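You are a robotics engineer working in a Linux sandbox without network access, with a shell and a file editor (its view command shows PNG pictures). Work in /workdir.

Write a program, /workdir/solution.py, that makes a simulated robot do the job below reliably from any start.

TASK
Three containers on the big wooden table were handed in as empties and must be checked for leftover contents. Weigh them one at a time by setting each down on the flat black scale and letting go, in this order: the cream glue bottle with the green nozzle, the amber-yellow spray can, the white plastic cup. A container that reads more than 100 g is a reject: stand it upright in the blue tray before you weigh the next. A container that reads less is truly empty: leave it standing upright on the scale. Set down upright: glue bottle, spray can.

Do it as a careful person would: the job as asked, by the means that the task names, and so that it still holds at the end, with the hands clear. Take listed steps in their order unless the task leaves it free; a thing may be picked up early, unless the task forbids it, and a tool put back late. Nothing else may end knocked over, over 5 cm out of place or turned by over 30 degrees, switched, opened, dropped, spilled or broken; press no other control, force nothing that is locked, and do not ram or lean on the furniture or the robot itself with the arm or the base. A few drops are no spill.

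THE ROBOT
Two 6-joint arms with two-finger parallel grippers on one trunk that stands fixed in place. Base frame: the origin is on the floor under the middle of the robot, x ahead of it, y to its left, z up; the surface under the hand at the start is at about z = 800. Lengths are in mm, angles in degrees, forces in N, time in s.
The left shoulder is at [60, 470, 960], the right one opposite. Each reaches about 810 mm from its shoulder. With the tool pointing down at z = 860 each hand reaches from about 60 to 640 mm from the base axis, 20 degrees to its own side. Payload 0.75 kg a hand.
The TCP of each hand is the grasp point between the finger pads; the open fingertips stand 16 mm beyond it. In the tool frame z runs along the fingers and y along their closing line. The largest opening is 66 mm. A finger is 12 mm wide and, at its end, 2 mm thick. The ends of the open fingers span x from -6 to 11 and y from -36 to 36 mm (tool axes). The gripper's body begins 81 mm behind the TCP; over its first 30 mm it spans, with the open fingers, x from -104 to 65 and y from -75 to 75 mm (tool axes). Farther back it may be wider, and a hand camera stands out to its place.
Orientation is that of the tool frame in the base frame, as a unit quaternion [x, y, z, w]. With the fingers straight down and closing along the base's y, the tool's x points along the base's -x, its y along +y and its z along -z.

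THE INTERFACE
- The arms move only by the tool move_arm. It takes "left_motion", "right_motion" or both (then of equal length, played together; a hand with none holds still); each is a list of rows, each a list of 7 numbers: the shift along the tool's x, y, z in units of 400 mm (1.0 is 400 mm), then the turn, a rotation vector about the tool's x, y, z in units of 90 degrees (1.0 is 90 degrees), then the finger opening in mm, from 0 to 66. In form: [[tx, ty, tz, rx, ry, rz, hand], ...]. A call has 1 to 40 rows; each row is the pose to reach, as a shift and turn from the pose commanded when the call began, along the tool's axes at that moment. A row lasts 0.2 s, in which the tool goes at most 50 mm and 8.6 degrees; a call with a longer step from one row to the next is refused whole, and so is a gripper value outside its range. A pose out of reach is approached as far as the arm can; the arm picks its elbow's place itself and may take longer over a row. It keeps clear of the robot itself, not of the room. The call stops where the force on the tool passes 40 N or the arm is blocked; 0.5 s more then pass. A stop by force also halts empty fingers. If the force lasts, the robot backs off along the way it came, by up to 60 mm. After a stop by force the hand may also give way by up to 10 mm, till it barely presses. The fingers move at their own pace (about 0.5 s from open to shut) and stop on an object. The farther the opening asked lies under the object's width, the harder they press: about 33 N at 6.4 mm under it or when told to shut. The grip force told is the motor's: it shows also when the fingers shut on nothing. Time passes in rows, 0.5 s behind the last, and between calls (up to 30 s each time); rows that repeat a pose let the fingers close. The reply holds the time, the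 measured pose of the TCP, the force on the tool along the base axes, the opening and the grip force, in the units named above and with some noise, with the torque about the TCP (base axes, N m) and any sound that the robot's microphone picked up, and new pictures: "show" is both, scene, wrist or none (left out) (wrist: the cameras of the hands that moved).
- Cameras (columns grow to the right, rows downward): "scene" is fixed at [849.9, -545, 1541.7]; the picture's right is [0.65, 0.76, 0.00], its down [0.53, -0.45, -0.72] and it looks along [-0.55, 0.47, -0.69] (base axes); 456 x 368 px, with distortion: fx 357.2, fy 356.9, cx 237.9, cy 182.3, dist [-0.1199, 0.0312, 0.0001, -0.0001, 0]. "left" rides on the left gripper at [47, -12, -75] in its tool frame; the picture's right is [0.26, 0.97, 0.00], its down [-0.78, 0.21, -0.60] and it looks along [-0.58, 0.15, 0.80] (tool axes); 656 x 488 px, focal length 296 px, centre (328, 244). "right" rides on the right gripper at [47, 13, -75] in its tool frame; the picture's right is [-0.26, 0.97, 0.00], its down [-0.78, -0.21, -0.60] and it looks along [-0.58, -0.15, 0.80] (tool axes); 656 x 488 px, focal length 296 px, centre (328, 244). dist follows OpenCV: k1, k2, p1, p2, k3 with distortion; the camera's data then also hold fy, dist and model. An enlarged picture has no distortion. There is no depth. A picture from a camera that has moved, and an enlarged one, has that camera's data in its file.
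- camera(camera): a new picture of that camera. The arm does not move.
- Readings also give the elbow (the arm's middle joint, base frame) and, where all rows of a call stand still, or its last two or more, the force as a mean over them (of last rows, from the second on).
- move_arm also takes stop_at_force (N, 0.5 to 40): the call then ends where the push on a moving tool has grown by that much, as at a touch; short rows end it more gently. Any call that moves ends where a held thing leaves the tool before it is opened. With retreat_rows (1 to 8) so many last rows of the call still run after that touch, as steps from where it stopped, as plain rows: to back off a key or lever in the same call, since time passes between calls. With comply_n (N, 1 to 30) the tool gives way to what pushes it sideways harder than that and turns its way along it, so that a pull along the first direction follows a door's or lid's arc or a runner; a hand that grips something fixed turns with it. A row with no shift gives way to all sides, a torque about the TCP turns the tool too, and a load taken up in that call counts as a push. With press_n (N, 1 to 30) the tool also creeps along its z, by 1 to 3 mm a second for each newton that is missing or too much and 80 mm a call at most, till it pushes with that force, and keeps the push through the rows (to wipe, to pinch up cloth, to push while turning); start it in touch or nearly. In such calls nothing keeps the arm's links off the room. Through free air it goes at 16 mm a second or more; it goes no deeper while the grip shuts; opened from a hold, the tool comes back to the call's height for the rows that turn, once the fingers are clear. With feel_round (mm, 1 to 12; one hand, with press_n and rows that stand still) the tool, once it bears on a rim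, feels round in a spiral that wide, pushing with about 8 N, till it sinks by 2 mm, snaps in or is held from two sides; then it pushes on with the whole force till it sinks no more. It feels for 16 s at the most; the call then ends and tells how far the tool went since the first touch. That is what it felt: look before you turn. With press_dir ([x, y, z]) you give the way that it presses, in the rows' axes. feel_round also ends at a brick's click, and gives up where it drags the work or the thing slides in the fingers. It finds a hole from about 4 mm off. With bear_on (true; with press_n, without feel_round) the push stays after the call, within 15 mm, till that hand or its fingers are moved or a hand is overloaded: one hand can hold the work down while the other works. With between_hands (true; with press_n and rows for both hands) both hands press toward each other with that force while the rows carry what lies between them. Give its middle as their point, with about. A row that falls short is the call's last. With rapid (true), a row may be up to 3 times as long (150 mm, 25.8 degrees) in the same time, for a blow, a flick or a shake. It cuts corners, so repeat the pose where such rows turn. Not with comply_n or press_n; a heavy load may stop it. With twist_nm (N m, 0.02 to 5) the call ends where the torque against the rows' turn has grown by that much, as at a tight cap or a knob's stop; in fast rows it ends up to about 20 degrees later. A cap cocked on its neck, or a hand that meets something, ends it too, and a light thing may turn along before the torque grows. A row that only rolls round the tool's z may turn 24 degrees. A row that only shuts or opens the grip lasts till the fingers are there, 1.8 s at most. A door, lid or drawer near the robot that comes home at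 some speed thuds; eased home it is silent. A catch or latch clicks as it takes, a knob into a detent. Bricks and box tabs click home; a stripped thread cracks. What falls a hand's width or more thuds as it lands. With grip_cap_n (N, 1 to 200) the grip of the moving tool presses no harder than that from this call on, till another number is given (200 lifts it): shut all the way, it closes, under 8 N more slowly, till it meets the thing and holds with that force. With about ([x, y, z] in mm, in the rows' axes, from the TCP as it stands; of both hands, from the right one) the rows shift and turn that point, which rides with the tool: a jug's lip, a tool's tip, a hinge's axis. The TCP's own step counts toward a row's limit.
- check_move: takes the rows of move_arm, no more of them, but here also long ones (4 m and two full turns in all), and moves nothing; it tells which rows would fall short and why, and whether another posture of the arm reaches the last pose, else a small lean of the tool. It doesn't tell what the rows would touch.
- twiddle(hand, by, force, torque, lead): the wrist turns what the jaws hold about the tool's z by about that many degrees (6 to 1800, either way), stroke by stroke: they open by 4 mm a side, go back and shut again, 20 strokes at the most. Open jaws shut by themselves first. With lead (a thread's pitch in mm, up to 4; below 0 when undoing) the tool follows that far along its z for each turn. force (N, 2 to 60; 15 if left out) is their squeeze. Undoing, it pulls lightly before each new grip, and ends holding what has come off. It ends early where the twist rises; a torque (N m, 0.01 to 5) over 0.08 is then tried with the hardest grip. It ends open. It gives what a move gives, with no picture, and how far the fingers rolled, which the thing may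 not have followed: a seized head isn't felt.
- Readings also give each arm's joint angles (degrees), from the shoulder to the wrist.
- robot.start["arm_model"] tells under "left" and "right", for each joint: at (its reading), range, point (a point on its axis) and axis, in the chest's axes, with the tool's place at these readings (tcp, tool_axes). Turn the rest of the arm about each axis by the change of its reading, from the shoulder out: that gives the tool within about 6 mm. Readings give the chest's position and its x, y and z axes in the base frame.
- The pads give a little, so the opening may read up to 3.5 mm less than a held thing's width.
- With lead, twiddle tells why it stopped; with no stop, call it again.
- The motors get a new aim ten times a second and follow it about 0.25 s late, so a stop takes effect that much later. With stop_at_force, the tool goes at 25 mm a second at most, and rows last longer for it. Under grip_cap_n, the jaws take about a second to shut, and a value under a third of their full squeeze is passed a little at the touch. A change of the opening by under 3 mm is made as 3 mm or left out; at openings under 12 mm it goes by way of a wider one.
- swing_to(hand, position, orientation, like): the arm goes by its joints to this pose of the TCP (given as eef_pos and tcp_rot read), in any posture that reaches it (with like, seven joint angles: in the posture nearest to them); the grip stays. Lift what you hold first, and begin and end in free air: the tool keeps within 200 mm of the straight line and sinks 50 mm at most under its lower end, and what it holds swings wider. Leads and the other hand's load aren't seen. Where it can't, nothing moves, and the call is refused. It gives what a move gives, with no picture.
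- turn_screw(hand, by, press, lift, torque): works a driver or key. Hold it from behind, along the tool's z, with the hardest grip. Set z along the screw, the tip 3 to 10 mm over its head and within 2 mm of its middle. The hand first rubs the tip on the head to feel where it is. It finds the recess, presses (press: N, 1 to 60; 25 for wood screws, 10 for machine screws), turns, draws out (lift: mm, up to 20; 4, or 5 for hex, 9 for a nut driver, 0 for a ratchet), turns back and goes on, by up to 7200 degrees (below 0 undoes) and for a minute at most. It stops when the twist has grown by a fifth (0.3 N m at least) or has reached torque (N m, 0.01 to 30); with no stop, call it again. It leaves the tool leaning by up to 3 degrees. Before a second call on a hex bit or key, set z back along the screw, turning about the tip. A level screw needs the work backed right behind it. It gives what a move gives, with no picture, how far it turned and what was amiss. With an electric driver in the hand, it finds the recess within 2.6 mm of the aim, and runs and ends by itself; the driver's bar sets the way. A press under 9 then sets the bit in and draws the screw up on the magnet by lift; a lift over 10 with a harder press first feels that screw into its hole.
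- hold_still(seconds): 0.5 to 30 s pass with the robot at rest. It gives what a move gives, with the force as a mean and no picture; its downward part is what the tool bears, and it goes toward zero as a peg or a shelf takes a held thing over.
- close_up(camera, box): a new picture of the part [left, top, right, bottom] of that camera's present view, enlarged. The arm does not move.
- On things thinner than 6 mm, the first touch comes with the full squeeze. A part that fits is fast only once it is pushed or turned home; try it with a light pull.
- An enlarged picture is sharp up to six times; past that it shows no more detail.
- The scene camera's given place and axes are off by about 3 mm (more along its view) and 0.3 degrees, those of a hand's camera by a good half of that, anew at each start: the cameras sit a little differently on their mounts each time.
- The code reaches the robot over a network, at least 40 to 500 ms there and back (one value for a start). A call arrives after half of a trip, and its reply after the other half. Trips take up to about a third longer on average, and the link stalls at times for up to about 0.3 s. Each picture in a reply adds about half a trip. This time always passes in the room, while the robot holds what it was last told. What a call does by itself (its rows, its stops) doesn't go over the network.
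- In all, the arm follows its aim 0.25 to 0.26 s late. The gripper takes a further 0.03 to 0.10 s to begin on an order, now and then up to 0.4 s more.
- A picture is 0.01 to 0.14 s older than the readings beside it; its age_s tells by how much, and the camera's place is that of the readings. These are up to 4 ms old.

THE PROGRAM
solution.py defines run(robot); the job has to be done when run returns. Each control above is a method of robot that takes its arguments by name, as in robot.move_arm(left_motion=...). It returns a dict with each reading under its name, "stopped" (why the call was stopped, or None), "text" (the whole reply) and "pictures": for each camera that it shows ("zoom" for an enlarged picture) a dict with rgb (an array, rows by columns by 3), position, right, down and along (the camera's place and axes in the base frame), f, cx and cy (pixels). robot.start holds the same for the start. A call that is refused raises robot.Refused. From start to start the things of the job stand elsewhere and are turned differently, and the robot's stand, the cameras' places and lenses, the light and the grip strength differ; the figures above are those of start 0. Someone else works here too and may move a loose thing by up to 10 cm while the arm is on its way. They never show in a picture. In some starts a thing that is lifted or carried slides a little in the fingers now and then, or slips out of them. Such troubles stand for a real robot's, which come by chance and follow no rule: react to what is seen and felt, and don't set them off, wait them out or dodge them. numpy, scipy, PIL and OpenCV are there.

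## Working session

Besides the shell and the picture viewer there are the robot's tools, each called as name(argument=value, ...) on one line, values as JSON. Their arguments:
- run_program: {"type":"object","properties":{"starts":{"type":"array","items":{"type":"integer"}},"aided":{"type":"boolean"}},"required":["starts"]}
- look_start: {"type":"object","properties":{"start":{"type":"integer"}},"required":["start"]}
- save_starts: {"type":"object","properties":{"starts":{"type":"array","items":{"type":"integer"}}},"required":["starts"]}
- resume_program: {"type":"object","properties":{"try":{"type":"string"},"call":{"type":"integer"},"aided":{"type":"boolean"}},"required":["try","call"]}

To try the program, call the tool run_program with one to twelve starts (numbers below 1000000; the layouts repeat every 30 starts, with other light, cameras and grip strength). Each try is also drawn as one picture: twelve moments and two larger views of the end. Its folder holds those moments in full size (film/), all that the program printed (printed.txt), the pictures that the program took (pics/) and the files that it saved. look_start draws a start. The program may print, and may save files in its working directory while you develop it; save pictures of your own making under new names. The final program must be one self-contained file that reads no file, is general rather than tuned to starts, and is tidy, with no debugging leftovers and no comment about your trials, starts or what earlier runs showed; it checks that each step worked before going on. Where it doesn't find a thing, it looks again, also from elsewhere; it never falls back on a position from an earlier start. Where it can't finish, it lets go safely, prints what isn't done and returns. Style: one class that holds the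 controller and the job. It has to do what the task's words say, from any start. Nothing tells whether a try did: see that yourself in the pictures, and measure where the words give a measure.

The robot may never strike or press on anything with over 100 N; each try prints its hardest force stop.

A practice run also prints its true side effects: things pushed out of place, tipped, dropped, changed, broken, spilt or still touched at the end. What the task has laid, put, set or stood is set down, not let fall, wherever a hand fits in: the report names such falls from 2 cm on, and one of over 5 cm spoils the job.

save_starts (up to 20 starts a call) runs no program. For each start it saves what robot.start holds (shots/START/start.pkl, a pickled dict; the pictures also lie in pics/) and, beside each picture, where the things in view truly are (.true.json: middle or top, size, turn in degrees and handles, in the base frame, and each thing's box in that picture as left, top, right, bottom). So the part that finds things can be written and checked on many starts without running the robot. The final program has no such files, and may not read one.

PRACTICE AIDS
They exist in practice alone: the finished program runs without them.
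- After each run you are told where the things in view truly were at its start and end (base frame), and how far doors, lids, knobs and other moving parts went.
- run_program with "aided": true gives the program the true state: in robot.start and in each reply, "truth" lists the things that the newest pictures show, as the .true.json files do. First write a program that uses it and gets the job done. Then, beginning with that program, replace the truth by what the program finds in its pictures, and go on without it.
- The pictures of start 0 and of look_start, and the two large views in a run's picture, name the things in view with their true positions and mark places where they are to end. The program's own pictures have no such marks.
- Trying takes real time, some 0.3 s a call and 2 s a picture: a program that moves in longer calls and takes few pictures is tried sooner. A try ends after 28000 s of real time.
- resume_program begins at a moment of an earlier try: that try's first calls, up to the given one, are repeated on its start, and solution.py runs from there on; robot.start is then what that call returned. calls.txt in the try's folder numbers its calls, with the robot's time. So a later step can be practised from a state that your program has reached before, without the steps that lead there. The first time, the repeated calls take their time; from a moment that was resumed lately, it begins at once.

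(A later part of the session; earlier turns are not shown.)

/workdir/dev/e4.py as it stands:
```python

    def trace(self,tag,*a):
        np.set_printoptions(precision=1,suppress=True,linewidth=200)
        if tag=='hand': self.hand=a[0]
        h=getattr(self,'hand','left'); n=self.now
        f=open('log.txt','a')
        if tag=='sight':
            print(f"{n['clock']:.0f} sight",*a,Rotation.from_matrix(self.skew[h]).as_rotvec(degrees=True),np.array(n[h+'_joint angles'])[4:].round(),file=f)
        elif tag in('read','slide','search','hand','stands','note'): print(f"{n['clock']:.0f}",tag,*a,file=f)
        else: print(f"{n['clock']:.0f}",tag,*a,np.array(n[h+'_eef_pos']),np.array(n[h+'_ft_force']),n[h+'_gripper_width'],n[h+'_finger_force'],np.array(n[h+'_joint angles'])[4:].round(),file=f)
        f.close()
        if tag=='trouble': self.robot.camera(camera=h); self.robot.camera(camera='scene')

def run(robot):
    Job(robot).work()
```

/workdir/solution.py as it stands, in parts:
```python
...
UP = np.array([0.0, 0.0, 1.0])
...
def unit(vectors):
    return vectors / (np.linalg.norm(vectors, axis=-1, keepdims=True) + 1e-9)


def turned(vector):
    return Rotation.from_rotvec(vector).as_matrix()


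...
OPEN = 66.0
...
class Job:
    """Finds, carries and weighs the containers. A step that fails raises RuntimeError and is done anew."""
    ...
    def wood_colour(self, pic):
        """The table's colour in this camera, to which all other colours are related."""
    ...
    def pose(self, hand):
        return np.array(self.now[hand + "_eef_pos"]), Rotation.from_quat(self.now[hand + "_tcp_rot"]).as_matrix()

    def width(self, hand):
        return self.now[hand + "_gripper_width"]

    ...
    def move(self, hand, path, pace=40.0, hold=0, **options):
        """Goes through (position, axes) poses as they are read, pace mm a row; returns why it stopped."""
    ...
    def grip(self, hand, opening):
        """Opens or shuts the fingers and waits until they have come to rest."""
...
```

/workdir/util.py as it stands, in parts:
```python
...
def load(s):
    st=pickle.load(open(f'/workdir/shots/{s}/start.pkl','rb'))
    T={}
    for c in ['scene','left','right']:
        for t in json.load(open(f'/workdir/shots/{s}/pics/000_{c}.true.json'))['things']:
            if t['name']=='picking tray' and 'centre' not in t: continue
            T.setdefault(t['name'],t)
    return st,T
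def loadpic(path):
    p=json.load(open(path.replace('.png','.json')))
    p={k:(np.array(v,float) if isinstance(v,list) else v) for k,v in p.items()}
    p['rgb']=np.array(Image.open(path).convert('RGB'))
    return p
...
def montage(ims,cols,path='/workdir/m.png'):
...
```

```bash
cd /workdir && sed -n 284,320p dev/p1.py; cat dev/p0.py
```

```text
                          self.clearance(feet, (name, *BOXES)) - GRASP[name]["bulk"][0][0])

    def spot(self, hold, box):
        """A place on the pan or in the tray: off the edges, clear of the others, and in easy reach."""
        half = np.array(BEDS[box]["half"])
        local = np.stack(np.meshgrid(*(np.linspace(15 - h, h - 15, 41) for h in half), [0]), axis=-1).reshape(-1, 3)
        feet = self.on_box(box, local + BEDS[box]["at"])
        margin = (half - np.abs(local[:, :2])).min(axis=1) - GRASP[hold["name"]]["bulk"][0][0]
        room = self.room_at(hold, feet)
        arms = SHOULDER if box == "scale" else [hold["hand"]]
        far = np.max([np.linalg.norm(feet[:, :2] - SHOULDER[arm][:2], axis=1) for arm in arms], axis=0)
        score = (np.minimum(margin, 50) + 3 * np.minimum(margin, 15) + 10 * np.minimum(margin, 3)
                 + np.minimum(room, 50) / 2 + 8 * np.minimum(room, 10)
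                 - 2 * np.maximum(far - EASY_RANGE, 0) - 3 * np.maximum(far - EASY_RANGE - 25, 0))
        return feet[np.argmax(score - 3 * self.heading(hold["hand"], feet))]

    def cruise(self, places):
        """These places at the height where a carried foot clears the scale and, nearer to it, the tray's rim."""
        low, high = BOXES["scale"]["size"][2], BOXES["tray"]["size"][2]
        heights = TABLE + LIFT + np.clip(high + (self.inset("tray", places) + 65) / 2, low, high)
        return np.column_stack([places[:, :2], heights])

    def route(self, hold, start, goal):
        """A low way for the held thing's foot that keeps it and the hand clear, or None."""
        low, high = np.minimum(start[:2], goal[:2]) - 135, np.maximum(start[:2], goal[:2]) + [15, 135]
        x, y = np.meshgrid(np.arange(max(low[0], ZONE[0][0] + 20), high[0], 10.0),
                           np.arange(low[1], high[1], 10.0), indexing="ij")
        feet = self.cruise(np.column_stack([x.ravel(), y.ravel()]))
        room = self.room_at(hold, feet)
        far = np.linalg.norm(feet[:, :2] - SHOULDER[hold["hand"]][:2], axis=1)
        cost = 1 + np.square(np.maximum(45 - room, 0) / 10) + np.maximum(280 - far, 0)
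        index = np.arange(len(feet)).reshape(x.shape)
        edges = []
        for i, j in ((1, 0), (0, 1), (1, 1), (1, -1), (2, 1), (1, 2), (2, -1), (1, -2)):
            a = index[:x.shape[0] - i, max(-j, 0):x.shape[1] - max(j, 0)].ravel()
            b = a + i * x.shape[1] + j
            edges.append((np.hypot(i, j) * (cost[a] + cost[b]), a, b))
"""Weigh three containers on the scale and stand the rejects in the blue tray."""

import cv2
import numpy as np
from scipy.sparse import coo_matrix
from scipy.sparse.csgraph import dijkstra
from scipy.spatial.transform import Rotation

UP = np.array([0.0, 0.0, 1.0])
TABLE = 800.0
SHOULDER = {"left": np.array([60.0, 470.0, 960.0]), "right": np.array([60.0, -470.0, 960.0])}
ZONE = ((220.0, 680.0), (-620.0, 520.0))
ORDER = ("bottle", "can", "cup")
LIMIT = 100
ATTEMPTS = 6


def unit(vectors):
    return vectors / (np.linalg.norm(vectors, axis=-1, keepdims=True) + 1e-9)


def turned(vector):
    return Rotation.from_rotvec(vector).as_matrix()


def side(heights, radii, weight):
    """Both flanks of a round thing, as rows of height, radius, bearing, kind and weight."""
    return [(z, r, b, 0, weight) for z, r in np.broadcast(heights, radii) for b in (90, -90)]


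def arc(height, radius, first, last, way, weight):
    """A level ring between two bearings from the camera; its colour ends upward (1) or downward (-1)."""
    return [(height, radius, s * b, way, weight) for b in range(first, last + 1, 8) for s in (1, -1)]


def dome(height, radius, weight):
    return [(height, radius, s * b, 2, weight) for b in range(25, 86, 10) for s in (1, -1)]


# The outline of each thing, in parts of one colour. A round thing leans about its "mark" height.
ROUND = {
    "bottle": dict(mark=168.0, parts={
        "green": side(range(162, 175, 3), 16.0, 1.0) + side((188, 193, 198, 203), (4.7, 4.2, 3.7, 3.2), 0.6)
        + arc(160, 16.0, 4, 60, -1, 0.8) + arc(175, 16.0, 112, 136, 1, 0.3)}),
    "can": dict(mark=130.0, parts={
        "amber": side(range(113, 144, 4), 32.6, 1.0) + side(range(8, 110, 8), 32.6, 0.5)
        + arc(145, 32.6, 4, 68, 1, 1.5) + arc(3, 32.6, 4, 60, -1, 0.4),
        "grey": dome(146, 32.0, 1.0)}),
    "cup": dict(mark=80.0, parts={
        "white": side(range(12, 80, 11), np.linspace(36.3, 41.0, 7), 1.0) + arc(80, 41.2, 108, 176, 1, 0.7)
        + arc(0, 35.0, 4, 60, -1, 0.4),
        "ridge": arc(80, 40.4, 4, 84, -1, 1.0) + arc(80, 40.4, 100, 176, -1, 1.0)}),
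}
BOXES = {"scale": dict(size=(220.0, 170.0, 18.0), turns=45, step=16.0, parts=["black"]),
         "tray": dict(size=(240.0, 340.0, 50.0), turns=90, step=16.0, parts=["blue"]),
         "display": dict(size=(24.0, 60.0, 1.0), turns=45, step=4.0, parts=["lit"])}
DISPLAY_AT = (-86.0, 0.0, 18.0)

# Where containers are stood: the middle and half size of the scale's pan and of the tray's floor.
BEDS = {"scale": dict(at=(18.0, 0.0, 18.0), half=(73.0, 70.0)), "tray": dict(at=(0.0, 0.0, 4.0), half=(117.0, 167.0))}

# The display's signs as pen strokes, in hundredths of the type size.
STROKES = {
    "0": (28, 64, 16, 59, 11, 44, 11, 25, 16, 10, 28, 5, 39, 10, 44, 25, 44, 44, 39, 59, 28, 64),
    "1": (11, 53, 30, 64, 30, 5, 11, 5, 48, 5),
    "2": (10, 51, 15, 60, 28, 64, 40, 60, 44, 49, 38, 38, 14, 17, 9, 5, 48, 5),
    "3": (10, 52, 16, 61, 28, 64, 40, 60, 43, 50, 38, 39, 25, 35, 39, 32, 45, 20, 40, 8, 28, 4, 15, 7, 9, 17),
    "4": (39, 4, 39, 64, 35, 64, 7, 20, 51, 19),
    "5": (45, 63, 14, 63, 12, 34, 20, 38, 31, 40, 42, 35, 46, 22, 41, 9, 28, 4, 16, 7, 10, 16),
    "6": (44, 56, 38, 62, 29, 64, 17, 59, 11, 44, 11, 25, 16, 10, 29, 4, 41, 9, 45, 22, 41, 35, 30, 39, 12, 30),
    "7": (8, 63, 46, 63, 34, 42, 26, 22, 24, 4),
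    "8": (28, 36, 16, 40, 12, 50, 17, 61, 28, 64, 39, 61, 44, 50, 39, 40, 15, 32, 10, 19, 16, 7, 28, 4, 40, 7, 45, 19,
          41, 32, 28, 36),
    "9": (11, 13, 17, 7, 26, 4, 38, 10, 44, 25, 44, 44, 39, 59, 26, 64, 14, 60, 10, 47, 14, 34, 25, 30, 43, 39),
    "g": (13, -9, 19, -14, 30, -16, 43, -12, 47, 2, 47, 48, 46, 35, 39, 46, 28, 48, 16, 43, 11, 27, 16, 11, 28, 6,
          39, 9, 46, 20)}
LEGIBLE = 0.83

FINGER_EDGES = [((6.5, 32.7, 16.0), (0.5, 32.7, 16.0), (0, -1, 0.3)),
                ((-2.5, 33.0, 13.0), (-14.1, 36.2, -20.0), (-1, 0, 0)),
                ((10.0, 33.0, 12.0), (16.7, 45.9, -20.0), (1, 0, 0))]
FINGER_HULL = np.array([(9.5, 32, 17), (-2.5, 32, 17), (9.5, 36, 17), (-26, 38, -50), (25, 58, -50), (20, 36, -50)])

# Points on the hand, in tool axes: fingers, body and wrist.
HAND = np.array(
    [(x, s * y, z) for z, xs, ys in ((16, (-6, 11), (36,)), (-10, (-11, 16), (33, 45)), (-35, (-20, 22), (35, 56)),
                                     (-60, (-28, 30), (38, 68))) for x in xs for y in ys for s in (1, -1)]
    + [(x, y, z) for z in (-81, -111) for x in (-104, -60, -20, 22, 65) for y in (-75, -50, -25, 0, 25, 50, 75)]
    + [(x, y, z) for z in (-145, -180, -215) for x in (-45, 45) for y in (-40, 0, 40)], float)
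OPEN = 66.0
SNUG = 64.6
UPPER_ARM, FOREARM, WRIST = 306.0, 300.0, 200.0
EASY_STRETCH = 490.0
EASY_BEND = 15.0
EASY_RANGE = 630.0
FULL_RANGE = 688.0
HIGH = 1080.0
LIFT = 30.0
PARK = (250.0, 310.0, 1130.0)
LOOKOUTS = [((270.0, 330.0, 1150.0), -25, 25), ((240.0, 170.0, 1180.0), -20, 15), ((300.0, 420.0, 1150.0), -10, 15)]

# Least match quality to count a thing as found on the table, and as seen from close by.
FOUND = {"bottle": 0.5, "can": 0.3, "cup": 0.45, "scale": 0.35, "tray": 0.45}
SEEN = {"bottle": 0.55, "can": 0.45, "cup": 0.6}

# How each container is held.
#   height, beyond, aside: the TCP's place from its foot; slope: the lean of the wall that is pinched
#   tilts: the tool's least, best and most tilt; halts: how far off the hand stops for a look on its way in
#   dip: how much flatter than its fingers the hand goes in and out; play: the sideways miss that does no harm
#   width: the openings that show a good grip; hangs: the least at which it may still hang in the fingers
#   slack: how far it may slide before it is gripped anew; release: the opening to let go; bulk: radii and heights
GRASP = {
    "bottle": dict(height=166.0, beyond=3.0, aside=0.0, slope=0.0, tilts=(35, 43, 60), halts=(130, 80, 45),
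                   dip=0.0, play=2.0, width=(24, 36), hangs=4.0, slack=5.0, release=OPEN,
                   bulk=((31, 150), (20, 205))),
    "can": dict(height=118.0, beyond=0.0, aside=0.0, slope=0.0, tilts=(37, 42, 60), halts=(165, 115, 75, 50),
                dip=0.85, play=0.6, width=(56, SNUG), hangs=56.0, slack=10.0, release=OPEN,
                bulk=((33, 165), (20, 192))),
    "cup": dict(height=66.0, beyond=6.0, aside=39.5, slope=4.0, tilts=(20, 25, 45), halts=(150, 95, 55),
                dip=0.0, play=2.5, width=(1.5, 11), hangs=1.5, slack=7.0, release=26.0,
                bulk=((43, 80),)),
}


class Job:
    """Finds, carries and weighs the containers. A step that fails raises RuntimeError and is done anew."""

    def __init__(self, robot):
        self.robot = robot
        self.now = robot.start
        self.rng = np.random.default_rng(0)
        self.wood = {name: self.wood_colour(pic) for name, pic in robot.start["pictures"].items()}
        self.at = {}
        self.hold = None
        self.demand = dict(SEEN)
        self.aim = {hand: self.pose(hand)[1] for hand in SHOULDER}
        self.opening = {hand: OPEN for hand in SHOULDER}
        self.skew = {hand: np.eye(3) for hand in SHOULDER}
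        self.shift = {hand: np.zeros(3) for hand in SHOULDER}
        self.mount = {hand: np.zeros(3) for hand in SHOULDER}
        self.backdrop = {hand: np.zeros(robot.start["pictures"][hand]["rgb"].shape[:2]) for hand in SHOULDER}
        for hand in SHOULDER:
            self.tag(robot.start["pictures"][hand], hand)

    # ------------------------------------------------------------------ pictures

    @staticmethod
    def project(pic, points):
        """Pixel columns and rows of points in the base frame."""
        d = points - pic["position"]
        depth = np.maximum(d @ pic["along"], 1.0)
        x, y = d @ pic["right"] / depth, d @ pic["down"] / depth
        if pic.get("dist") is not None:
            r2 = np.minimum(x * x + y * y, 2.0)
            bend = 1 + pic["dist"][0] * r2 + pic["dist"][1] * r2 * r2
            x, y = x * bend, y * bend
        return pic["cx"] - 0.5 + pic["f"] * x, pic["cy"] - 0.5 + pic.get("fy", pic["f"]) * y

    def sample(self, pic, image, points):
        """The image's values at points given as rows by columns by 3; NaN outside of it."""
        u, v = self.project(pic, points)
        return cv2.remap(image, u.astype(np.float32), v.astype(np.float32), cv2.INTER_LINEAR,
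                         borderMode=cv2.BORDER_CONSTANT, borderValue=(np.nan,) * 3)

    def wood_colour(self, pic):
        """The table's colour in this camera, to which all other colours are related."""
        x, y = np.meshgrid(np.arange(300, 700, 8.0), np.arange(-500, 400, 8.0))
        rgb = self.sample(pic, pic["rgb"].astype(np.float32), np.dstack([x, y, np.full_like(x, TABLE)]))
        rgb = rgb[np.isfinite(rgb).all(axis=2)]
        rgb = rgb[rgb[:, 1] > 0.6 * np.percentile(rgb[:, 1], 90)]
        warmth = (rgb[:, 0] + 6) / (rgb[:, 2] + 6)
        return np.median(rgb[warmth > 0.9 * np.percentile(warmth, 75)], axis=0)

    def colour_map(self, pic, colour, pixel=1.0):
        """How much each pixel looks like this colour, 1 at the most; pixel is its size in mm."""
        def ramp(value, low, high):
            return np.clip((value - low) / (high - low), 0, 1)

        rgb = cv2.GaussianBlur(pic["rgb"].astype(np.float32), (0, 0), 0.7)
        log = np.log((rgb + 6) / (self.wood[pic["camera"]] + 6)).astype(np.float32)
        red, yellow, light = log[..., 0] - log[..., 1], log[..., 1] - log[..., 2], log[..., 1]
        cool = -(red + yellow)
        blue = ramp(cool, 0.45, 0.7) * ramp(-yellow, 0.2, 0.35)
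        if colour == "green":
            out = ramp(-red, 0.12, 0.45) * ramp(yellow, -0.25, -0.1)
        elif colour == "amber":
            out = ramp(yellow, 0.1, 0.5) * ramp(red, -0.05, 0.05) * ramp(light, -1.7, -1.2) - 0.7 * blue
        elif colour == "blue":
            out = blue
        elif colour == "white":
            out = ramp(cool, 0.02, 0.2) * ramp(light, -1.0, -0.6) * (1 - blue)
        elif colour == "grey":
            out = ramp(cool, 0.02, 0.2) * ramp(light, -1.3, -0.9) * (1 - blue)
        elif colour == "ridge":
            # Blue is the last channel to burn out in a bright picture.
            disc = cv2.getStructuringElement(cv2.MORPH_ELLIPSE, (2 * int(max(2, 2.5 / pixel)) + 1,) * 2)
            lift = cv2.morphologyEx(log[..., 2].copy(), cv2.MORPH_TOPHAT, disc)
            out = ramp(lift, 0.015, 0.06) * ramp(light, -0.7, -0.4) * ramp(cool, 0.0, 0.1)
        elif colour == "black":
            out = np.maximum(ramp(-light, 0.5, 1.1), 0.7 * ramp(cool, 0.1, 0.25)) * (1 - blue)
        else:
            size = 2 * int(3.0 / pixel) + 1
            out = ramp(cv2.morphologyEx(light, cv2.MORPH_CLOSE, np.ones((size, size))), -1.5, 0.4)
        if "fingers" in pic:
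            out[pic["fingers"]] = np.nan
        return out

    @staticmethod
    def box_outline(size, poses, eye):
        """Points on a box's outline, the outward way at each, their weights and the room inside them."""
        run = np.linspace(-0.42, 0.42, 10)
        local = np.array([[(s, t), (t, s)][k] for k in (0, 1) for s in (0.5, -0.5) for t in run])
        turn = np.exp(1j * poses[:, 3:4])
        at, out = local * size[:2] @ [1, 1j] * turn, np.trunc(2 * local) @ [1, 1j] * turn
        at, out = (np.dstack([c.real, c.imag, np.zeros(c.shape)]) for c in (at, out))
        points = poses[:, None, :3] + at
        points[..., 2] += np.where(((eye - points) * out).sum(axis=2) > 0, 1.0, size[2])
        return points, out, np.ones(len(local)), np.full(len(local), min(size[:2]) / 2)

    @staticmethod
    def round_outline(rows, mark, poses, eye):
        """The same for a round thing. A pose is the foot's x, y, z, a turn, and the lean along x and y."""
        z, radius, bearing, kind, weight = np.array(rows, float).T
        bearing = np.radians(bearing)
        to_eye = eye - poses[:, :3]
        far = np.maximum(np.hypot(to_eye[:, :1], to_eye[:, 1:2]), radius + 1)
        angle = np.arctan2(to_eye[:, 1:2], to_eye[:, :1]) + bearing - np.sin(bearing) * np.arcsin(radius / far)
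        out = np.dstack([np.cos(angle), np.sin(angle), np.zeros(angle.shape)])
        if kind[0] == 2:
            ray = unit(to_eye - z[0] * UP)[:, None]
            across = unit(np.cross(UP, ray))
            out = across * np.sin(bearing)[:, None] + np.cross(ray, across) * np.cos(bearing)[:, None]
        local = out * radius[:, None] + (z - mark)[:, None] * UP
        lean = poses[:, None, 4:6]
        points = poses[:, None, :3] + mark * UP + np.dstack([
            local[..., :2] + local[..., 2:] * lean, local[..., 2] - (local[..., :2] * lean).sum(axis=2)])
        across = unit(np.cross(np.cross(UP, out), points - eye))
        across *= (np.sign(across[..., 2]) * kind)[..., None]
        return points, np.where(np.abs(kind)[:, None] == 1, across, out), weight, radius

    def contrast(self, pic, image, outline, reach):
        """For each outline: how far the colour lies inside it and not outside, and the weight in view."""
        points, out, weight, room = outline
        total, seen = 0, 0
        for step in (reach, reach / 3):
            inside = self.sample(pic, image, points - out * np.minimum(step, room)[:, None])
            gain = inside - self.sample(pic, image, points + out * step)
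            total = total + np.nan_to_num(gain) @ weight / 2
            seen = seen + np.isfinite(gain) @ weight / 2
        return np.array([total, seen, np.full(len(points), weight.sum())])

    def match(self, pic, images, name, poses, reach):
        """Contrast, weight in view and whole weight of a thing's outline at each pose."""
        if name in BOXES:
            outline = self.box_outline(BOXES[name]["size"], poses, pic["position"])
            return sum(self.contrast(pic, image, outline, reach) for image in images.values())
        total = 0
        for colour, rows in ROUND[name]["parts"].items():
            points, out, weight, room = self.round_outline(rows, ROUND[name]["mark"], poses, pic["position"])
            image, step = images[colour], reach
            if colour == "ridge":
                pixel = np.linalg.norm(pic["position"] - poses[0, :3] - ROUND[name]["mark"] * UP) / pic["f"]
                size = 2 * int(0.35 * reach / pixel) + 1
                image = cv2.GaussianBlur(cv2.dilate(image, np.ones((size, size))), (size, size), 0)
                room, step = 0 * room, 3 * max(reach, 3.0)
            total = total + self.contrast(pic, image, (points, out, weight, room), step)
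        return total

    def climb(self, score, start, spread, coarse, fine):
        """Cross-entropy search for the best score near start, on an ever finer scale."""
        mean, cov = np.array(start, float), np.diag(np.square(spread))
        for reach in np.geomspace(coarse, fine, 12):
            tries = self.rng.multivariate_normal(mean, cov, 240, method="eigh")
            best = tries[np.argsort(-score(tries, reach))[:24]]
            cov = 0.8 * (best - mean).T @ (best - mean) / len(best) + 0.2 * cov
            mean = best.mean(axis=0)
        return mean

    def fit(self, pic, name, centre, span, rise=0.0, lean=0.0):
        """Pose and quality of the best match whose foot lies within span (x, y) and rise of centre."""
        model = ROUND.get(name) or BOXES[name]
        pixel = np.linalg.norm(pic["position"] - centre - model.get("mark", 0) * UP) / pic["f"]
        images = {colour: self.colour_map(pic, colour, pixel) for colour in model["parts"]}
        step = model.get("step", 7.0 if max(span) > 50 else 4.0)
        turns = np.radians(np.arange(-model["turns"], model["turns"], 7.5)) if name in BOXES else [0.0]

        def line(middle, half):
            return middle + step * np.arange(-(half // step), half // step + 1)

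        def score(poses, reach):
            return self.match(pic, images, name, poses, reach)[0]

        grid = np.stack(np.meshgrid(line(centre[0], span[0]), line(centre[1], span[1]), line(centre[2], rise),
                                    turns, [0.0], [0.0]), axis=-1).reshape(-1, 6)
        scores = np.concatenate([score(part, 1.3 * step) for part in np.array_split(grid, 1 + len(grid) // 4000)])
        spread = [step / 2, step / 2, step / 2 * (rise > 0), 0.07 * (name in BOXES), lean, lean]
        fine = max(2.5 * pixel, model.get("step", 4.0) / 4)
        found = []
        for _ in range(4):
            seed = grid[np.argmax(scores)]
            scores[np.linalg.norm(grid[:, :3] - seed[:3], axis=1) < 3 * step] = -np.inf
            pose = self.climb(score, seed, spread, 1.3 * step, fine)
            total, seen, whole = self.match(pic, images, name, pose[None], 2 * fine)[:, 0]
            found.append((total / max(seen, 0.6 * whole), pose))
        quality, pose = max(found, key=lambda item: item[0])
        return pose, quality
```

```bash
cd /workdir && ls runs/037_start143 runs/037_start143/pics | head -100; awk '$1>=180' runs/037_start143/log.txt | head -40; cat util.py rel.sh body.txt
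```

```text
runs/037_start143:
calls.txt
film
film.png
log.txt
pics
printed.txt
solution.py

runs/037_start143/pics:
000_left.json
000_left.png
000_right.json
000_right.png
000_scene.json
000_scene.png
001_scene.json
001_scene.png
005_left.json
005_left.png
007_left.json
007_left.png
009_left.json
009_left.png
014_scene.json
014_scene.png
017_left.json
017_left.png
021_scene.json
021_scene.png
022_left.json
022_left.png
038_left.json
038_left.png
040_scene.json
040_scene.png
042_left.json
042_left.png
043_zoom.json
043_zoom.png
044_left.json
044_left.png
045_zoom.json
045_zoom.png
048_scene.json
048_scene.png
050_right.json
050_right.png
053_right.json
053_right.png
055_right.json
055_right.png
061_scene.json
061_scene.png
066_right.json
066_right.png
071_scene.json
071_scene.png
072_right.json
072_right.png
087_right.json
087_right.png
090_scene.json
090_scene.png
092_left.json
092_left.png
094_left.json
094_left.png
097_left.json
097_left.png
099_left.json
099_left.png
101_left.json
101_left.png
103_left.json
103_left.png
112_left.json
112_left.png
115_left.json
115_left.png
118_left.json
118_left.png
120_left.json
120_left.png
123_left.json
123_left.png
129_scene.json
129_scene.png
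132_left.json
132_left.png
136_scene.json
136_scene.png
137_left.json
137_left.png
147_left.json
147_left.png
149_left.json
149_left.png
152_scene.json
152_scene.png
181 search scene scale 0.66 [446.5  25.1 800.   -0. ]
181 search scene tray 0.87 [ 359.2 -299.4  800.    -0.1]
181 search scene bottle 0.89 [ 413.8 -397.3  804.     0. ]
181 search scene can 0.3 [465.8   6.  818.    0. ]
181 search scene cup 0.72 [296.8 -44.4 800.    0. ]
181 hand right tray
184 sight right can [ 11.   -9.2 168.2] -14.3 [473.1  24.6 820.1] 0.56 [-1.   4.5  1.1] [-0. 36.  0.]
186 sight right can [ -0.7  -3.4 107. ] -3.8 [473.8  19.1 822.3] 0.56 [0.2 5.1 2.5] [ 1. 32. -3.]
188 sight right can [ 9.8 -2.  70.3] -1.9 [473.   15.6 824.2] 0.55 [0.8 5.3 4.6] [ 0. 30. -2.]
191 sight right can [-24.8  -0.8  15. ] 1.5 [469.3  14.3 826.8] 0.65 [0.1 5.9 4.2] [-1. 21. -3.]
192 sight right can [-26.3  -1.8  14.8] 0.7 [469.5  14.6 826.2] 0.6 [-0.   5.9  4.2] [-1. 21. -2.]
194 sight right can [-26.8  -2.1  14.5] 0.5 [469.3  14.3 826.3] 0.64 [-0.1  5.9  4.3] [-1. 21. -2.]
197 in 45 0 [ 0.3 -0.3  0.1] [469.   14.6 944.2] [-15.  -16.8  -1.2] 66.1 0.1 [-1. 27. -3.]
199 grip [469.2  15.1 944.2] [-6.7 -9.6  2.7] 64.1 33.4 [-1. 27. -3.]
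199 search scene tray 0.87 [ 359.5 -299.4  800.    -0.1]
199 search scene bottle 0.9 [ 414.  -397.3  804.     0. ]
199 search scene cup 0.48 [299.1 -44.9 800.    0. ]
204 lifted [1.  2.3 3.2] [470.1  16.9 977.4] [11.6 15.6 -7.1] 64.1 32.7 [-0. 32. -4.]
204 slide can 0.57 [1.9 1.9 3.1]
211 carried [ 1.9  8.2 83.4] [ 338.6 -320.2 1013.5] [11.2 10.5 -2.2] 64.1 32.7 [-40.  36.  56.]
211 search scene tray 0.8 [ 358.2 -299.2  800.    -0.1]
211 slide can 0.4 [ 1.7 -0.1  2.9]
227 down [ 4.6  1.2 -9.6] [ 342.4 -321.3  920.6] [3.2 1.8 5.5] 64.1 32.9 [-75.  24.  93.]
231 note gap 0.54 [ 9.7 -0.  17.1] 9.62170084937658
237 note gap 0.51 [ 8.3 -1.1 16.5] 8.34548079620173
243 note gap 0.51 [11.9  0.6 18.2] 11.843324551706539
248 note gap 0.35 None None
251 trouble it is not seen standing where it was put [ 171.5 -322.4 1034.1] [  1.3   2.1 -13.5] 66.1 0.2 [-44.  93. 106.]
260 note gap 0.26 None None
265 search scene scale 0.67 [441.5  23.7 800.   -0. ]
265 search scene tray 0.86 [ 360.1 -299.4  800.    -0.1]
265 search scene bottle 0.89 [ 414.1 -397.4  804.     0. ]
265 search scene can 0.47 [ 405.1 -316.3  804.     0. ]
265 search scene cup 0.7 [297.6 -44.2 800.    0. ]
265 hand right tray
269 trouble it is not seen where it was [ 329.4 -306.4 1074.9] [0.8 0.1 7.6] 66.1 0.0 [-35.  71.  70.]
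274 note gap 0.24 None None
279 search scene scale 0.68 [441.9  23.5 800.   -0. ]
279 search scene tray 0.86 [ 360.  -299.2  800.    -0.1]
279 search scene bottle 0.89 [ 414.  -397.4  804.     0. ]
import json,pickle,numpy as np,cv2
from PIL import Image
def load(s):
    st=pickle.load(open(f'/workdir/shots/{s}/start.pkl','rb'))
    T={}
    for c in ['scene','left','right']:
        for t in json.load(open(f'/workdir/shots/{s}/pics/000_{c}.true.json'))['things']:
            if t['name']=='picking tray' and 'centre' not in t: continue
            T.setdefault(t['name'],t)
    return st,T
def loadpic(path):
    p=json.load(open(path.replace('.png','.json')))
    p={k:(np.array(v,float) if isinstance(v,list) else v) for k,v in p.items()}
    p['rgb']=np.array(Image.open(path).convert('RGB'))
    return p
def proj(p,X):
    d=np.array(X,float)-p['position']
    x=d@p['right']/(d@p['along']); y=d@p['down']/(d@p['along'])
    if 'dist' in p:
        k1,k2=p['dist'][:2]; r2=x*x+y*y; s=1+k1*r2+k2*r2*r2; x=x*s;y=y*s
    return np.stack([p['cx']+p['f']*x,p['cy']+p.get('fy',p['f'])*y],-1)
def circ(c,r,z,n=48):
    a=np.linspace(0,2*np.pi,n+1)
    return np.c_[c[0]+r*np.cos(a),c[1]+r*np.sin(a),np.full(n+1,z)]
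def rect(c,size,yaw,z):
    a=np.radians(yaw);u=np.array([np.cos(a),np.sin(a)]);v=np.array([-u[1],u[0]])
    return np.array([[*(np.array(c[:2])+i*u*size[0]/2+j*v*size[1]/2),z] for i,j in [(1,1),(1,-1),(-1,-1),(-1,1),(1,1)]])
def draw(im,p,X,col=(255,0,255),k=1):
    uv=proj(p,X)
    cv2.polylines(im,[np.round(np.clip(((uv+.5)*k-.5),-1e4,1e4)*16).astype(np.int32)],False,col,1,cv2.LINE_AA,4)
def montage(ims,cols,path='/workdir/m.png'):
    h=max(i.shape[0] for i in ims);w=max(i.shape[1] for i in ims)
    rows=(len(ims)+cols-1)//cols
    W=np.zeros((rows*h,cols*w,3),np.uint8)
    for i,im in enumerate(ims):
        if im.ndim==2: im=np.dstack([im]*3)
        W[(i//cols)*h:(i//cols)*h+im.shape[0],(i%cols)*w:(i%cols)*w+im.shape[1]]=im
    Image.fromarray(W).save(path)
cat dev/p0.py dev/p1.py dev/p2.py dev/e4.py > solution.py
cat >> solution.py <<EOT

def run(robot):
    import pickle
    np.set_printoptions(precision=1,suppress=True)
    st=dict(robot.start); st['pictures']=pickle.load(open('/workdir/st113.pkl','rb')) if False else {c:robot.camera(camera=c)['pictures'][c] for c in ('scene','left','right')}
    class R:
        start=st
        def __getattr__(s,k): return getattr(robot,k)
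    j=Job(R()); h='left'; j.wood['left']=np.array($(python - <<'PY'
import solution as S
from util import *
j=S.Job.__new__(S.Job); print(j.wood_colour(loadpic('runs/031_start113/pics/000_left.png')).round().tolist())
PY
),np.float32)
    j.opening[h]=0.0; j.skew[h]=turned(np.radians([4.5,-1,-1]))
    foot=np.array([481.,-8,815])
    def can(tag):
        r=robot.camera(camera='scene'); tcp,a=j.pose(h); true=a@j.skew[h]; ahead=unit(true[:,2]*[1,1,0])
        s=j.sight(h,'can',np.array([*(tcp[:2]+10*ahead[:2]),815]),25,10,strict=0.75)
        print(tag,[ (t.get('centre'),t.get('yaw')) for t in r['truth'] if t['name'].startswith('lacquer')],tcp,j.width(h),round(np.degrees(np.arctan2(a[1,2],a[0,2]))),j.q,s and (round(true@s['mark']@ahead,1),round(np.degrees(true@s['up']@ahead),1)))
$(cat body.txt)
EOT
    j.hand=h; j.let_go(h,'can'); print(open('log.txt').read()); can('out')
```

```bash
cd /workdir && awk '{print}' runs/037_start143/calls.txt | sed -n 150,235p | cut -c1-110; ls runs/037_start143/pics | grep right.png | tr '\n' ' '
```

```text
150 195.7 s move_arm
151 196.6 s move_arm
152 198.1 s move_arm
153 199.4 s move_arm
154 199.6 s camera
155 201.5 s move_arm
156 202.6 s move_arm
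157 203.7 s move_arm
158 203.9 s camera
159 205.4 s hold_still
160 210.9 s move_arm
161 211.1 s camera
162 211.4 s camera
163 213.0 s hold_still
164 214.9 s move_arm
165 215.9 s move_arm
166 218.6 s move_arm
167 221.3 s move_arm
168 224.0 s move_arm
169 226.7 s move_arm
170 228.0 s move_arm
171 229.3 s move_arm
172 231.4 s move_arm
173 231.6 s camera
174 233.6 s move_arm
175 234.9 s move_arm
176 237.0 s move_arm
177 237.2 s camera
178 239.3 s move_arm
179 240.6 s move_arm
180 242.7 s move_arm
181 242.9 s camera
182 244.9 s move_arm
183 246.2 s move_arm
184 248.3 s move_arm
185 248.5 s camera
186 250.7 s move_arm
187 250.9 s camera
188 251.5 s camera
189 251.8 s camera
190 253.6 s move_arm
191 254.9 s move_arm
192 256.6 s move_arm
193 257.9 s move_arm
194 259.6 s move_arm
195 259.8 s camera
196 261.1 s move_arm
197 261.9 s move_arm
198 262.9 s move_arm
199 265.4 s move_arm
200 265.6 s camera
201 269.1 s move_arm
202 269.3 s camera
203 269.9 s camera
204 270.2 s camera
205 271.6 s move_arm
206 273.8 s move_arm
207 273.9 s camera
208 276.4 s move_arm
209 279.1 s move_arm
210 279.3 s camera
211 283.0 s move_arm
212 283.2 s camera
213 283.9 s camera
214 284.2 s camera
215 285.6 s move_arm
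216 287.7 s move_arm
217 287.9 s camera
218 290.4 s move_arm
219 293.1 s move_arm
220 293.3 s camera
221 297.0 s move_arm
222 297.2 s camera
223 297.9 s camera
224 298.2 s camera
225 299.6 s move_arm
226 301.7 s move_arm
227 301.9 s camera
228 304.4 s move_arm
229 307.1 s move_arm
230 307.2 s camera
231 311.0 s move_arm
232 311.1 s camera
233 311.8 s camera
234 312.1 s camera
235 313.5 s move_arm
000_right.png 050_right.png 053_right.png 055_right.png 066_right.png 072_right.png 087_right.png 161_right.png 163_right.png 165_right.png 169_right.png 171_right.png 173_right.png 182_right.png 187_right.png 199_right.png 204_right.png 208_right.png 212_right.png 215_right.png 216_right.png 223_right.png 231_right.png 232_right.png 236_right.png 241_right.png 242_right.png 246_right.png 251_right.png 252_right.png 256_right.png 261_right.png 262_right.png 266_right.png 271_right.png 272_right.png 276_right.png 
```

```bash
cd /workdir && python - <<'E'
from util import *
ims=[loadpic(f'runs/037_start143/pics/{n}_right.png')['rgb'] for n in ('173','182','187','199','204','208','212','215')]
ims=[cv2.resize(i,None,fx=0.75,fy=0.75,interpolation=cv2.INTER_AREA) for i in ims]
montage(ims,4)
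E
```

```text
(no output)
```

View /workdir/m.png

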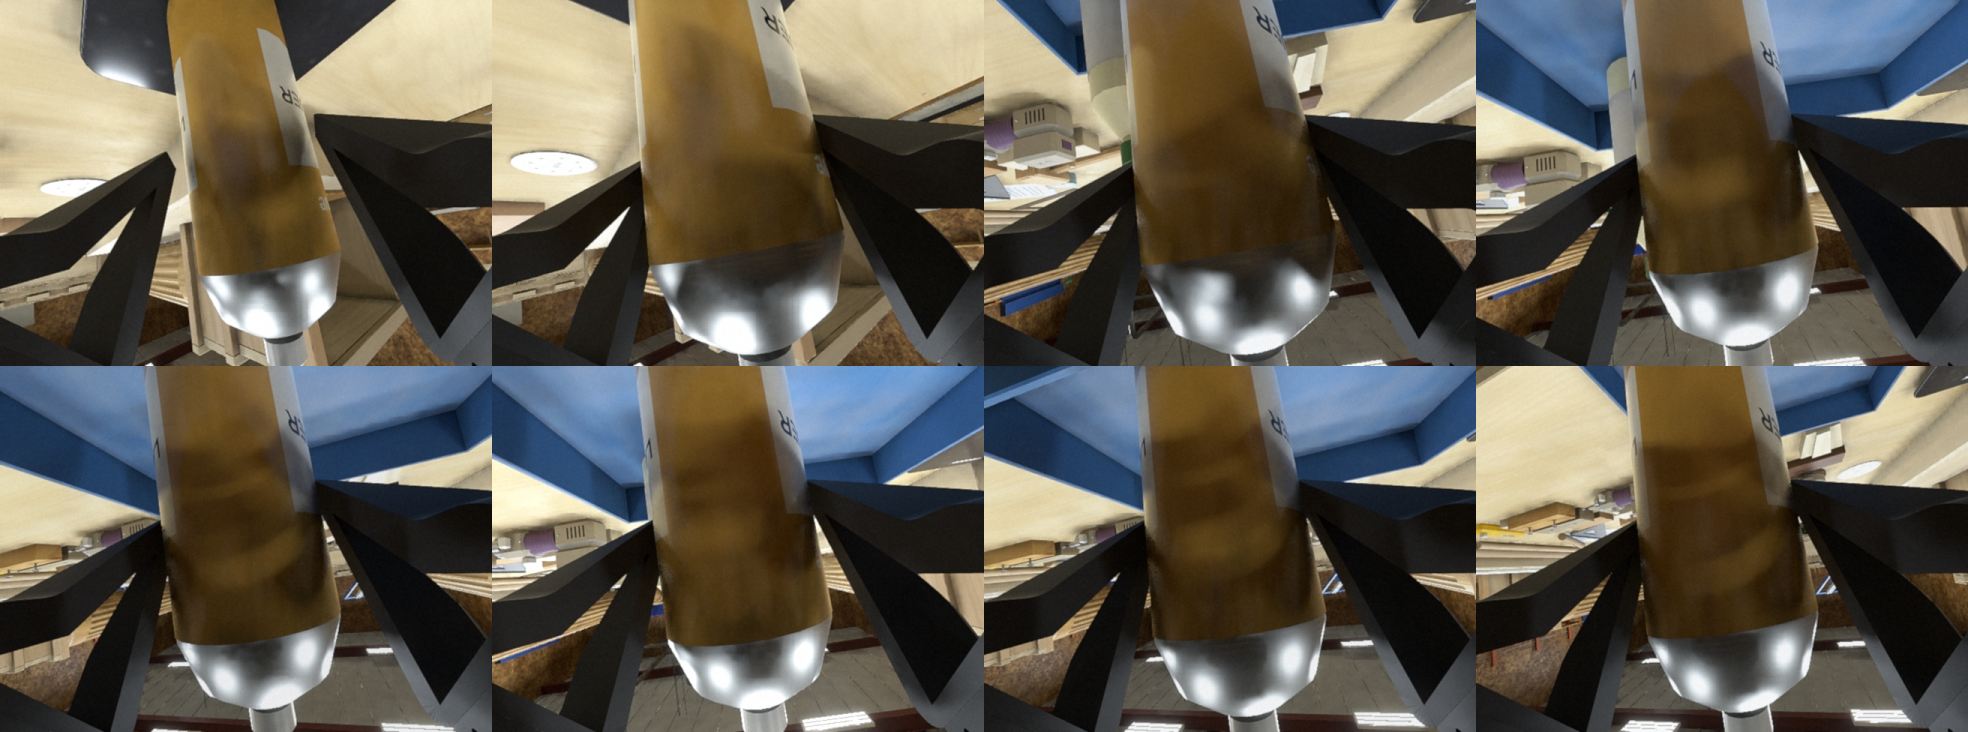

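```bash
cd /workdir && python - <<'E'
import json,glob
f=sorted(glob.glob('shots/*/pics/000_scene.true.json'))[0]
for t in json.load(open(f))['things']:
    if 'can' in t['name']: print(t)
E
cat drag.py; cat dev/ed.py; cat mk.sh mkfinal.py; grep -n "down\|stands" runs/031_start113/log.txt; sed -n 128,140p runs/031_start113/calls.txt
```

```text
{'name': 'lacquer spray can', 'centre': [410.0, 196.0, 888.0], 'size': [64.0, 64.0, 176.0], 'yaw': -102.0, 'tilt': 0, 'foot_top_z': [800.0, 976.0], 'handles': [[410.0, 196.0, 890.0]], 'box': [318, 123, 349, 180]}
{'name': 'lacquer spray can nozzle', 'centre': [410.0, 196.0, 985.0], 'handles': [[410.0, 196.0, 992.0]], 'moves': 'slides', 'axis': [0.0, 0.0, -1.0], 'now': -0.0, 'shut_open': [0.0, 5.0], 'box': [335, 120, 343, 127]}
import glob,re,numpy as np,sys
def vec(s): return np.array(s.split(),float)
rows=[]
for f in sorted(glob.glob('runs/*_start*/log.txt')):
    if int(f[5:8])<int(sys.argv[1]): continue
    hand=None;name=None;down=None;w=None
    for l in open(f):
        t=l.split()
        if t[1]=='hand': hand=t[2]
        if t[1]=='slide': name=t[2]
        if t[1]=='down' and name=='can':
            v=re.findall(r'\[(.*?)\]',l); down=(hand,vec(v[1]),vec(v[0]),l.split(']')[3].split()[0],vec(v[2]))
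        if t[1]=='search' and t[3]=='can' and down and float(t[4])>0.3:
            p=vec(re.findall(r'\[(.*?)\]',l)[0])[:2]; h,tcp,e,w,F=down; down=None
            u=np.array([60,470 if h=='left' else -470])-tcp[:2]; u/=np.linalg.norm(u)
            d=p-tcp[:2]; rows.append((round(d@u),round(d@[-u[1],u[0]]),h,w,f[5:-8]))
for h in('left','right'):
    r=[x for x in rows if x[2]==h]; print(h,len(r),np.percentile([x[0] for x in r],[0,10,50,90,100]))
    print('  ',[(a,b,w,n) for a,b,_,w,n in sorted(r,reverse=True)[:7]])
import re
class Ed:
    def __init__(s,path): s.path=path; s.t=open(path).read()
    def swap(s,name,new):
        m=re.search(r'(    @staticmethod\n)?    def %s\(.*?(?=\n\n    (@staticmethod|def |# ---)|\n*\Z)'%name,s.t,re.S)
        s.t=s.t[:m.start()]+new.strip('\n')+s.t[m.end():]
    def rep(s,a,b):
        assert s.t.count(a)==1,(s.t.count(a),a)
        s.t=s.t.replace(a,b)
    def save(s): open(s.path,'w').write(s.t.rstrip('\n')+'\n')
cd /workdir; cat dev/p0.py dev/p1.py dev/p2.py dev/e4.py > solution.py; python -c "import solution"
import re
src = "".join(open(f"dev/p{i}.py").read() for i in range(3))
lines = [l for l in src.split("\n") if not re.match(r"\s*self\.trace\(", l) and not re.match(r"\s*self\.q = ", l)]
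out = "\n".join(lines).rstrip("\n") + '\n\n\ndef run(robot):\n    Job(robot).work()\n'
assert "trace" not in out and "self.q" not in out
open("solution.py", "w").write(out)
print(len(out.split("\n")), "lines; long:", [i + 1 for i, l in enumerate(out.split("\n")) if len(l) > 120])
for name in re.findall(r"^([A-Z_]+(?:, [A-Z_]+)*) =", out, re.M):
    for n in name.split(", "):
        if len(re.findall(r"\b" + n + r"\b", out)) < 2: print("unused", n)
for n in re.findall(r"def (\w+)", out):
    if len(re.findall(r"\b" + n + r"\b", out)) < 2: print("unused def", n)
20:44 down [ 2.7 -4.1 -0.5] [474.6   1.4 975.7] [ 3.7 -3.6  8.2] 27.2 23.0 [ 0. 28. -6.]
21:50 stands 0.91
44:112 down [ 4.8 -0.1 -9.7] [ 407.6 -379.3  967.8] [0.2 2.1 7.5] 26.4 24.8 [-77.  20.  91.]
45:118 stands 0.94
80:218 down [ 4.1 -3.  -5.7] [481.3  -9.9 933.8] [ 3.2 -3.6  6.8] 63.6 25.2 [ 0. 31. -9.]
111:303 down [ 2.1 -3.9 -3.6] [460.4  11.9 930.7] [ 3.6 -1.9  7.8] 64.0 24.9 [-0. 24. -8.]
112:310 stands 0.56
159:448 down [ 4.8  0.8 -9.2] [ 342.6 -294.9  917.6] [0.7 1.4 9.3] 63.6 24.9 [-76.  21.  93.]
160:455 stands 0.67
181:497 down [ 4.6 -5.6  2.7] [487.   37.5 880.8] [-4.1  3.5  9.5] 5.6 24.8 [  8.  21. -12.]
182:504 stands 0.9
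128 207.4 s camera
129 209.3 s hold_still
130 211.1 s move_arm
131 212.2 s move_arm
132 215.2 s move_arm
133 218.1 s move_arm
134 219.7 s move_arm
135 221.2 s move_arm
136 224.7 s move_arm
137 225.1 s camera
138 225.9 s camera
139 226.5 s camera
140 228.6 s move_arm
```

```bash
cd /workdir && cat > rel.py <<'E'
import sys,numpy as np
sys.path.insert(0,'/workdir')
from util import *
run,h,skew,body=sys.argv[1],sys.argv[2],sys.argv[3],open(sys.argv[4]).read()
src=''.join(open(f'dev/{n}.py').read() for n in('p0','p1','p2','e4'))
ns={}; exec(src,ns); J=ns['Job']; j=J.__new__(J)
wood=j.wood_colour(loadpic(f'runs/{run}/pics/000_{h}.png')).round().tolist()
open('solution.py','w').write(src+f'''

def run(robot):
    np.set_printoptions(precision=1,suppress=True)
    st=dict(robot.start); st['pictures']={{c:robot.camera(camera=c)['pictures'][c] for c in ('scene','left','right')}}
    class R:
        start=st
        def __getattr__(s,k): return getattr(robot,k)
    j=Job(R()); h={h!r}; j.hand=h; j.wood[h]=np.array({wood},np.float32)
    j.opening[h]=0.0; j.skew[h]=turned(np.radians([{skew}]))
    tcp,a=j.pose(h); true=a@j.skew[h]; ahead=unit(true[:,2]*[1,1,0]); left=np.cross(UP,ahead); B=np.array([ahead,left,UP]); c0=[]
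    def can(tag):
        r=robot.camera(camera=h); t=[t for t in r['truth'] if t['name']=='lacquer spray can']
        if t:
            t=t[0]
            if not c0: c0.append(np.array(t['centre']))
            t=(B@(t['centre']-c0[0]),t['yaw'],t['tilt'],t['foot_top_z'][0])
        print(tag,'can',t,'tcp',B@(j.pose(h)[0]-tcp),j.width(h),B@j.now[h+'_ft_force'])
    def go(*pts,pace=25.0):
        p,ax=j.pose(h); j.move(h,[(p+np.array(q,float)@B,ax) for q in pts],pace); can(str(pts[-1]))
'''+''.join('    '+l+'\n' for l in body.splitlines()))
E
cat > b1.txt <<'E'
can('start'); j.grip(h,OPEN); can('open')
go((1,0,5),(2,0,10),(3,0,20))
go((1,0,10),(2,0,20))
go((0,0,10),(0,0,25))
go((-20,0,20),(-60,0,60))
E
python rel.py 037_start143 right -0.1,5.9,4.3 b1.txt
```

```text
(no output)
```

resume_program(try="037_start143", call=169, aided=true)

```text
start 143: the program ran to its end; ended at 237 s after 15 calls; force stops 0; side effects: lacquer can is still touched; picture: runs/038_start143/film.png
truly, at the start (base frame, mm): glue bottle middle [339.0, 173.0, 902.0], turned -154.0 degrees; parts scale pan top [468.0, 25.0, 818.0], turned -90.0 degrees; picking tray top [362.0, -298.0, 804.0], turned 85.0 degrees; lacquer spray can middle [507.0, 308.0, 888.0], turned 91.0 degrees; mixing cup middle [298.0, -40.0, 840.0], turned -90.0 degrees; parts scale tare button middle [364.0, -30.0, 819.0], slid to -0.0 (shut 0.0, open 2.0); picking tray middle [362.0, -298.0, 825.0], turned 85.0 degrees; parts scale middle [450.0, 25.0, 809.0], turned -90.0 degrees; lacquer spray can nozzle middle [507.0, 308.0, 985.0], slid to -0.0 (shut 0.0, open 5.0); poplar keystone middle [600.0, -200.0, 815.0], turned -85.0 degrees
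truly, at the end (base frame, mm): glue bottle middle [419.0, -395.0, 906.0], turned 149.0 degrees; parts scale pan top [468.0, 25.0, 818.0], turned -90.0 degrees; picking tray top [362.0, -298.0, 804.0], turned 85.0 degrees; lacquer spray can middle [303.0, -344.0, 998.0], turned -6.0 degrees; mixing cup middle [298.0, -40.0, 840.0], turned -90.0 degrees; lacquer spray can nozzle middle [304.0, -341.0, 1095.0], slid to -0.0 (shut 0.0, open 5.0); picking tray middle [362.0, -298.0, 825.0], turned 85.0 degrees; parts scale tare button middle [364.0, -30.0, 819.0], slid to -0.0 (shut 0.0, open 2.0); rough poplar panel middle [620.0, -410.0, 809.0], turned -88.0 degrees; poplar keystone middle [600.0, -200.0, 815.0], turned -85.0 degrees; driver battery pack middle [575.0, -620.0, 868.0], turned -90.0 degrees
truly, parts that move: parts scale tare button slides from 0 (shut) to 2 (open) mm: -0 at the start, -0 to -0 on the way, -0 at the end; lacquer spray can nozzle slides from 0 (shut) to 5 (open) mm: -0 at the start, -0 to -0 on the way, -0 at the end; cordless driver switch slides from 0 (shut) to 12 (open) mm: 0 at the start, 0 to 0 on the way, 0 at the end
start can (array([0., 0., 0.]), 1.0, 5, 803.0) tcp [0. 0. 0.] 64.1 [3.8 1.4 4.3]
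open can (array([ 4. , -0.6, -1. ]), -7.0, 2, 804.0) tcp [-1.2 -0.8 -1.7] 66.1 [-2.2 -1.5  3.4]
(3, 0, 20) can (array([-2.4, -2.7,  0. ]), -6.0, 2, 805.0) tcp [-4.1 -2.2  1.8] 66.1 [  2.   -0.9 -15.2]
(2, 0, 20) can (array([-1.4, -2.8, 18. ]), -6.0, 2, 823.0) tcp [-0.7 -2.2 21.2] 66.1 [  2.1  -0.8 -15.5]
(0, 0, 25) can (array([-3.3, -1.5, 41. ]), -5.0, 2, 846.0) tcp [-0.4 -1.8 46.3] 66.1 [  2.3   1.8 -15.5]
(-60, 0, 60) can (array([-60. ,  -2.3, 104. ]), -6.0, 2, 908.0) tcp [-56.2  -1.7 108.3] 66.1 [  3.5   1.5 -14.8]
```

```bash
cd /workdir && cat > b1.txt <<'E'
can('start'); j.grip(h,OPEN); can('open')
go((-1,0,-3),(-2,0,-6),(-3,0,-9),(-4,0,-12))
go((-1,0,-3),(-2,0,-6),(-3,0,-9),(-4,0,-12))
go((-2,0,-3),(-4,0,-6),(-6,0,-9),(-8,0,-12))
go((-5,0,-2),(-10,0,-4),(-15,0,-5))
go((-10,0,0),(-25,0,0))
E
python rel.py 037_start143 right -0.1,5.9,4.3 b1.txt
```

```text
(no output)
```

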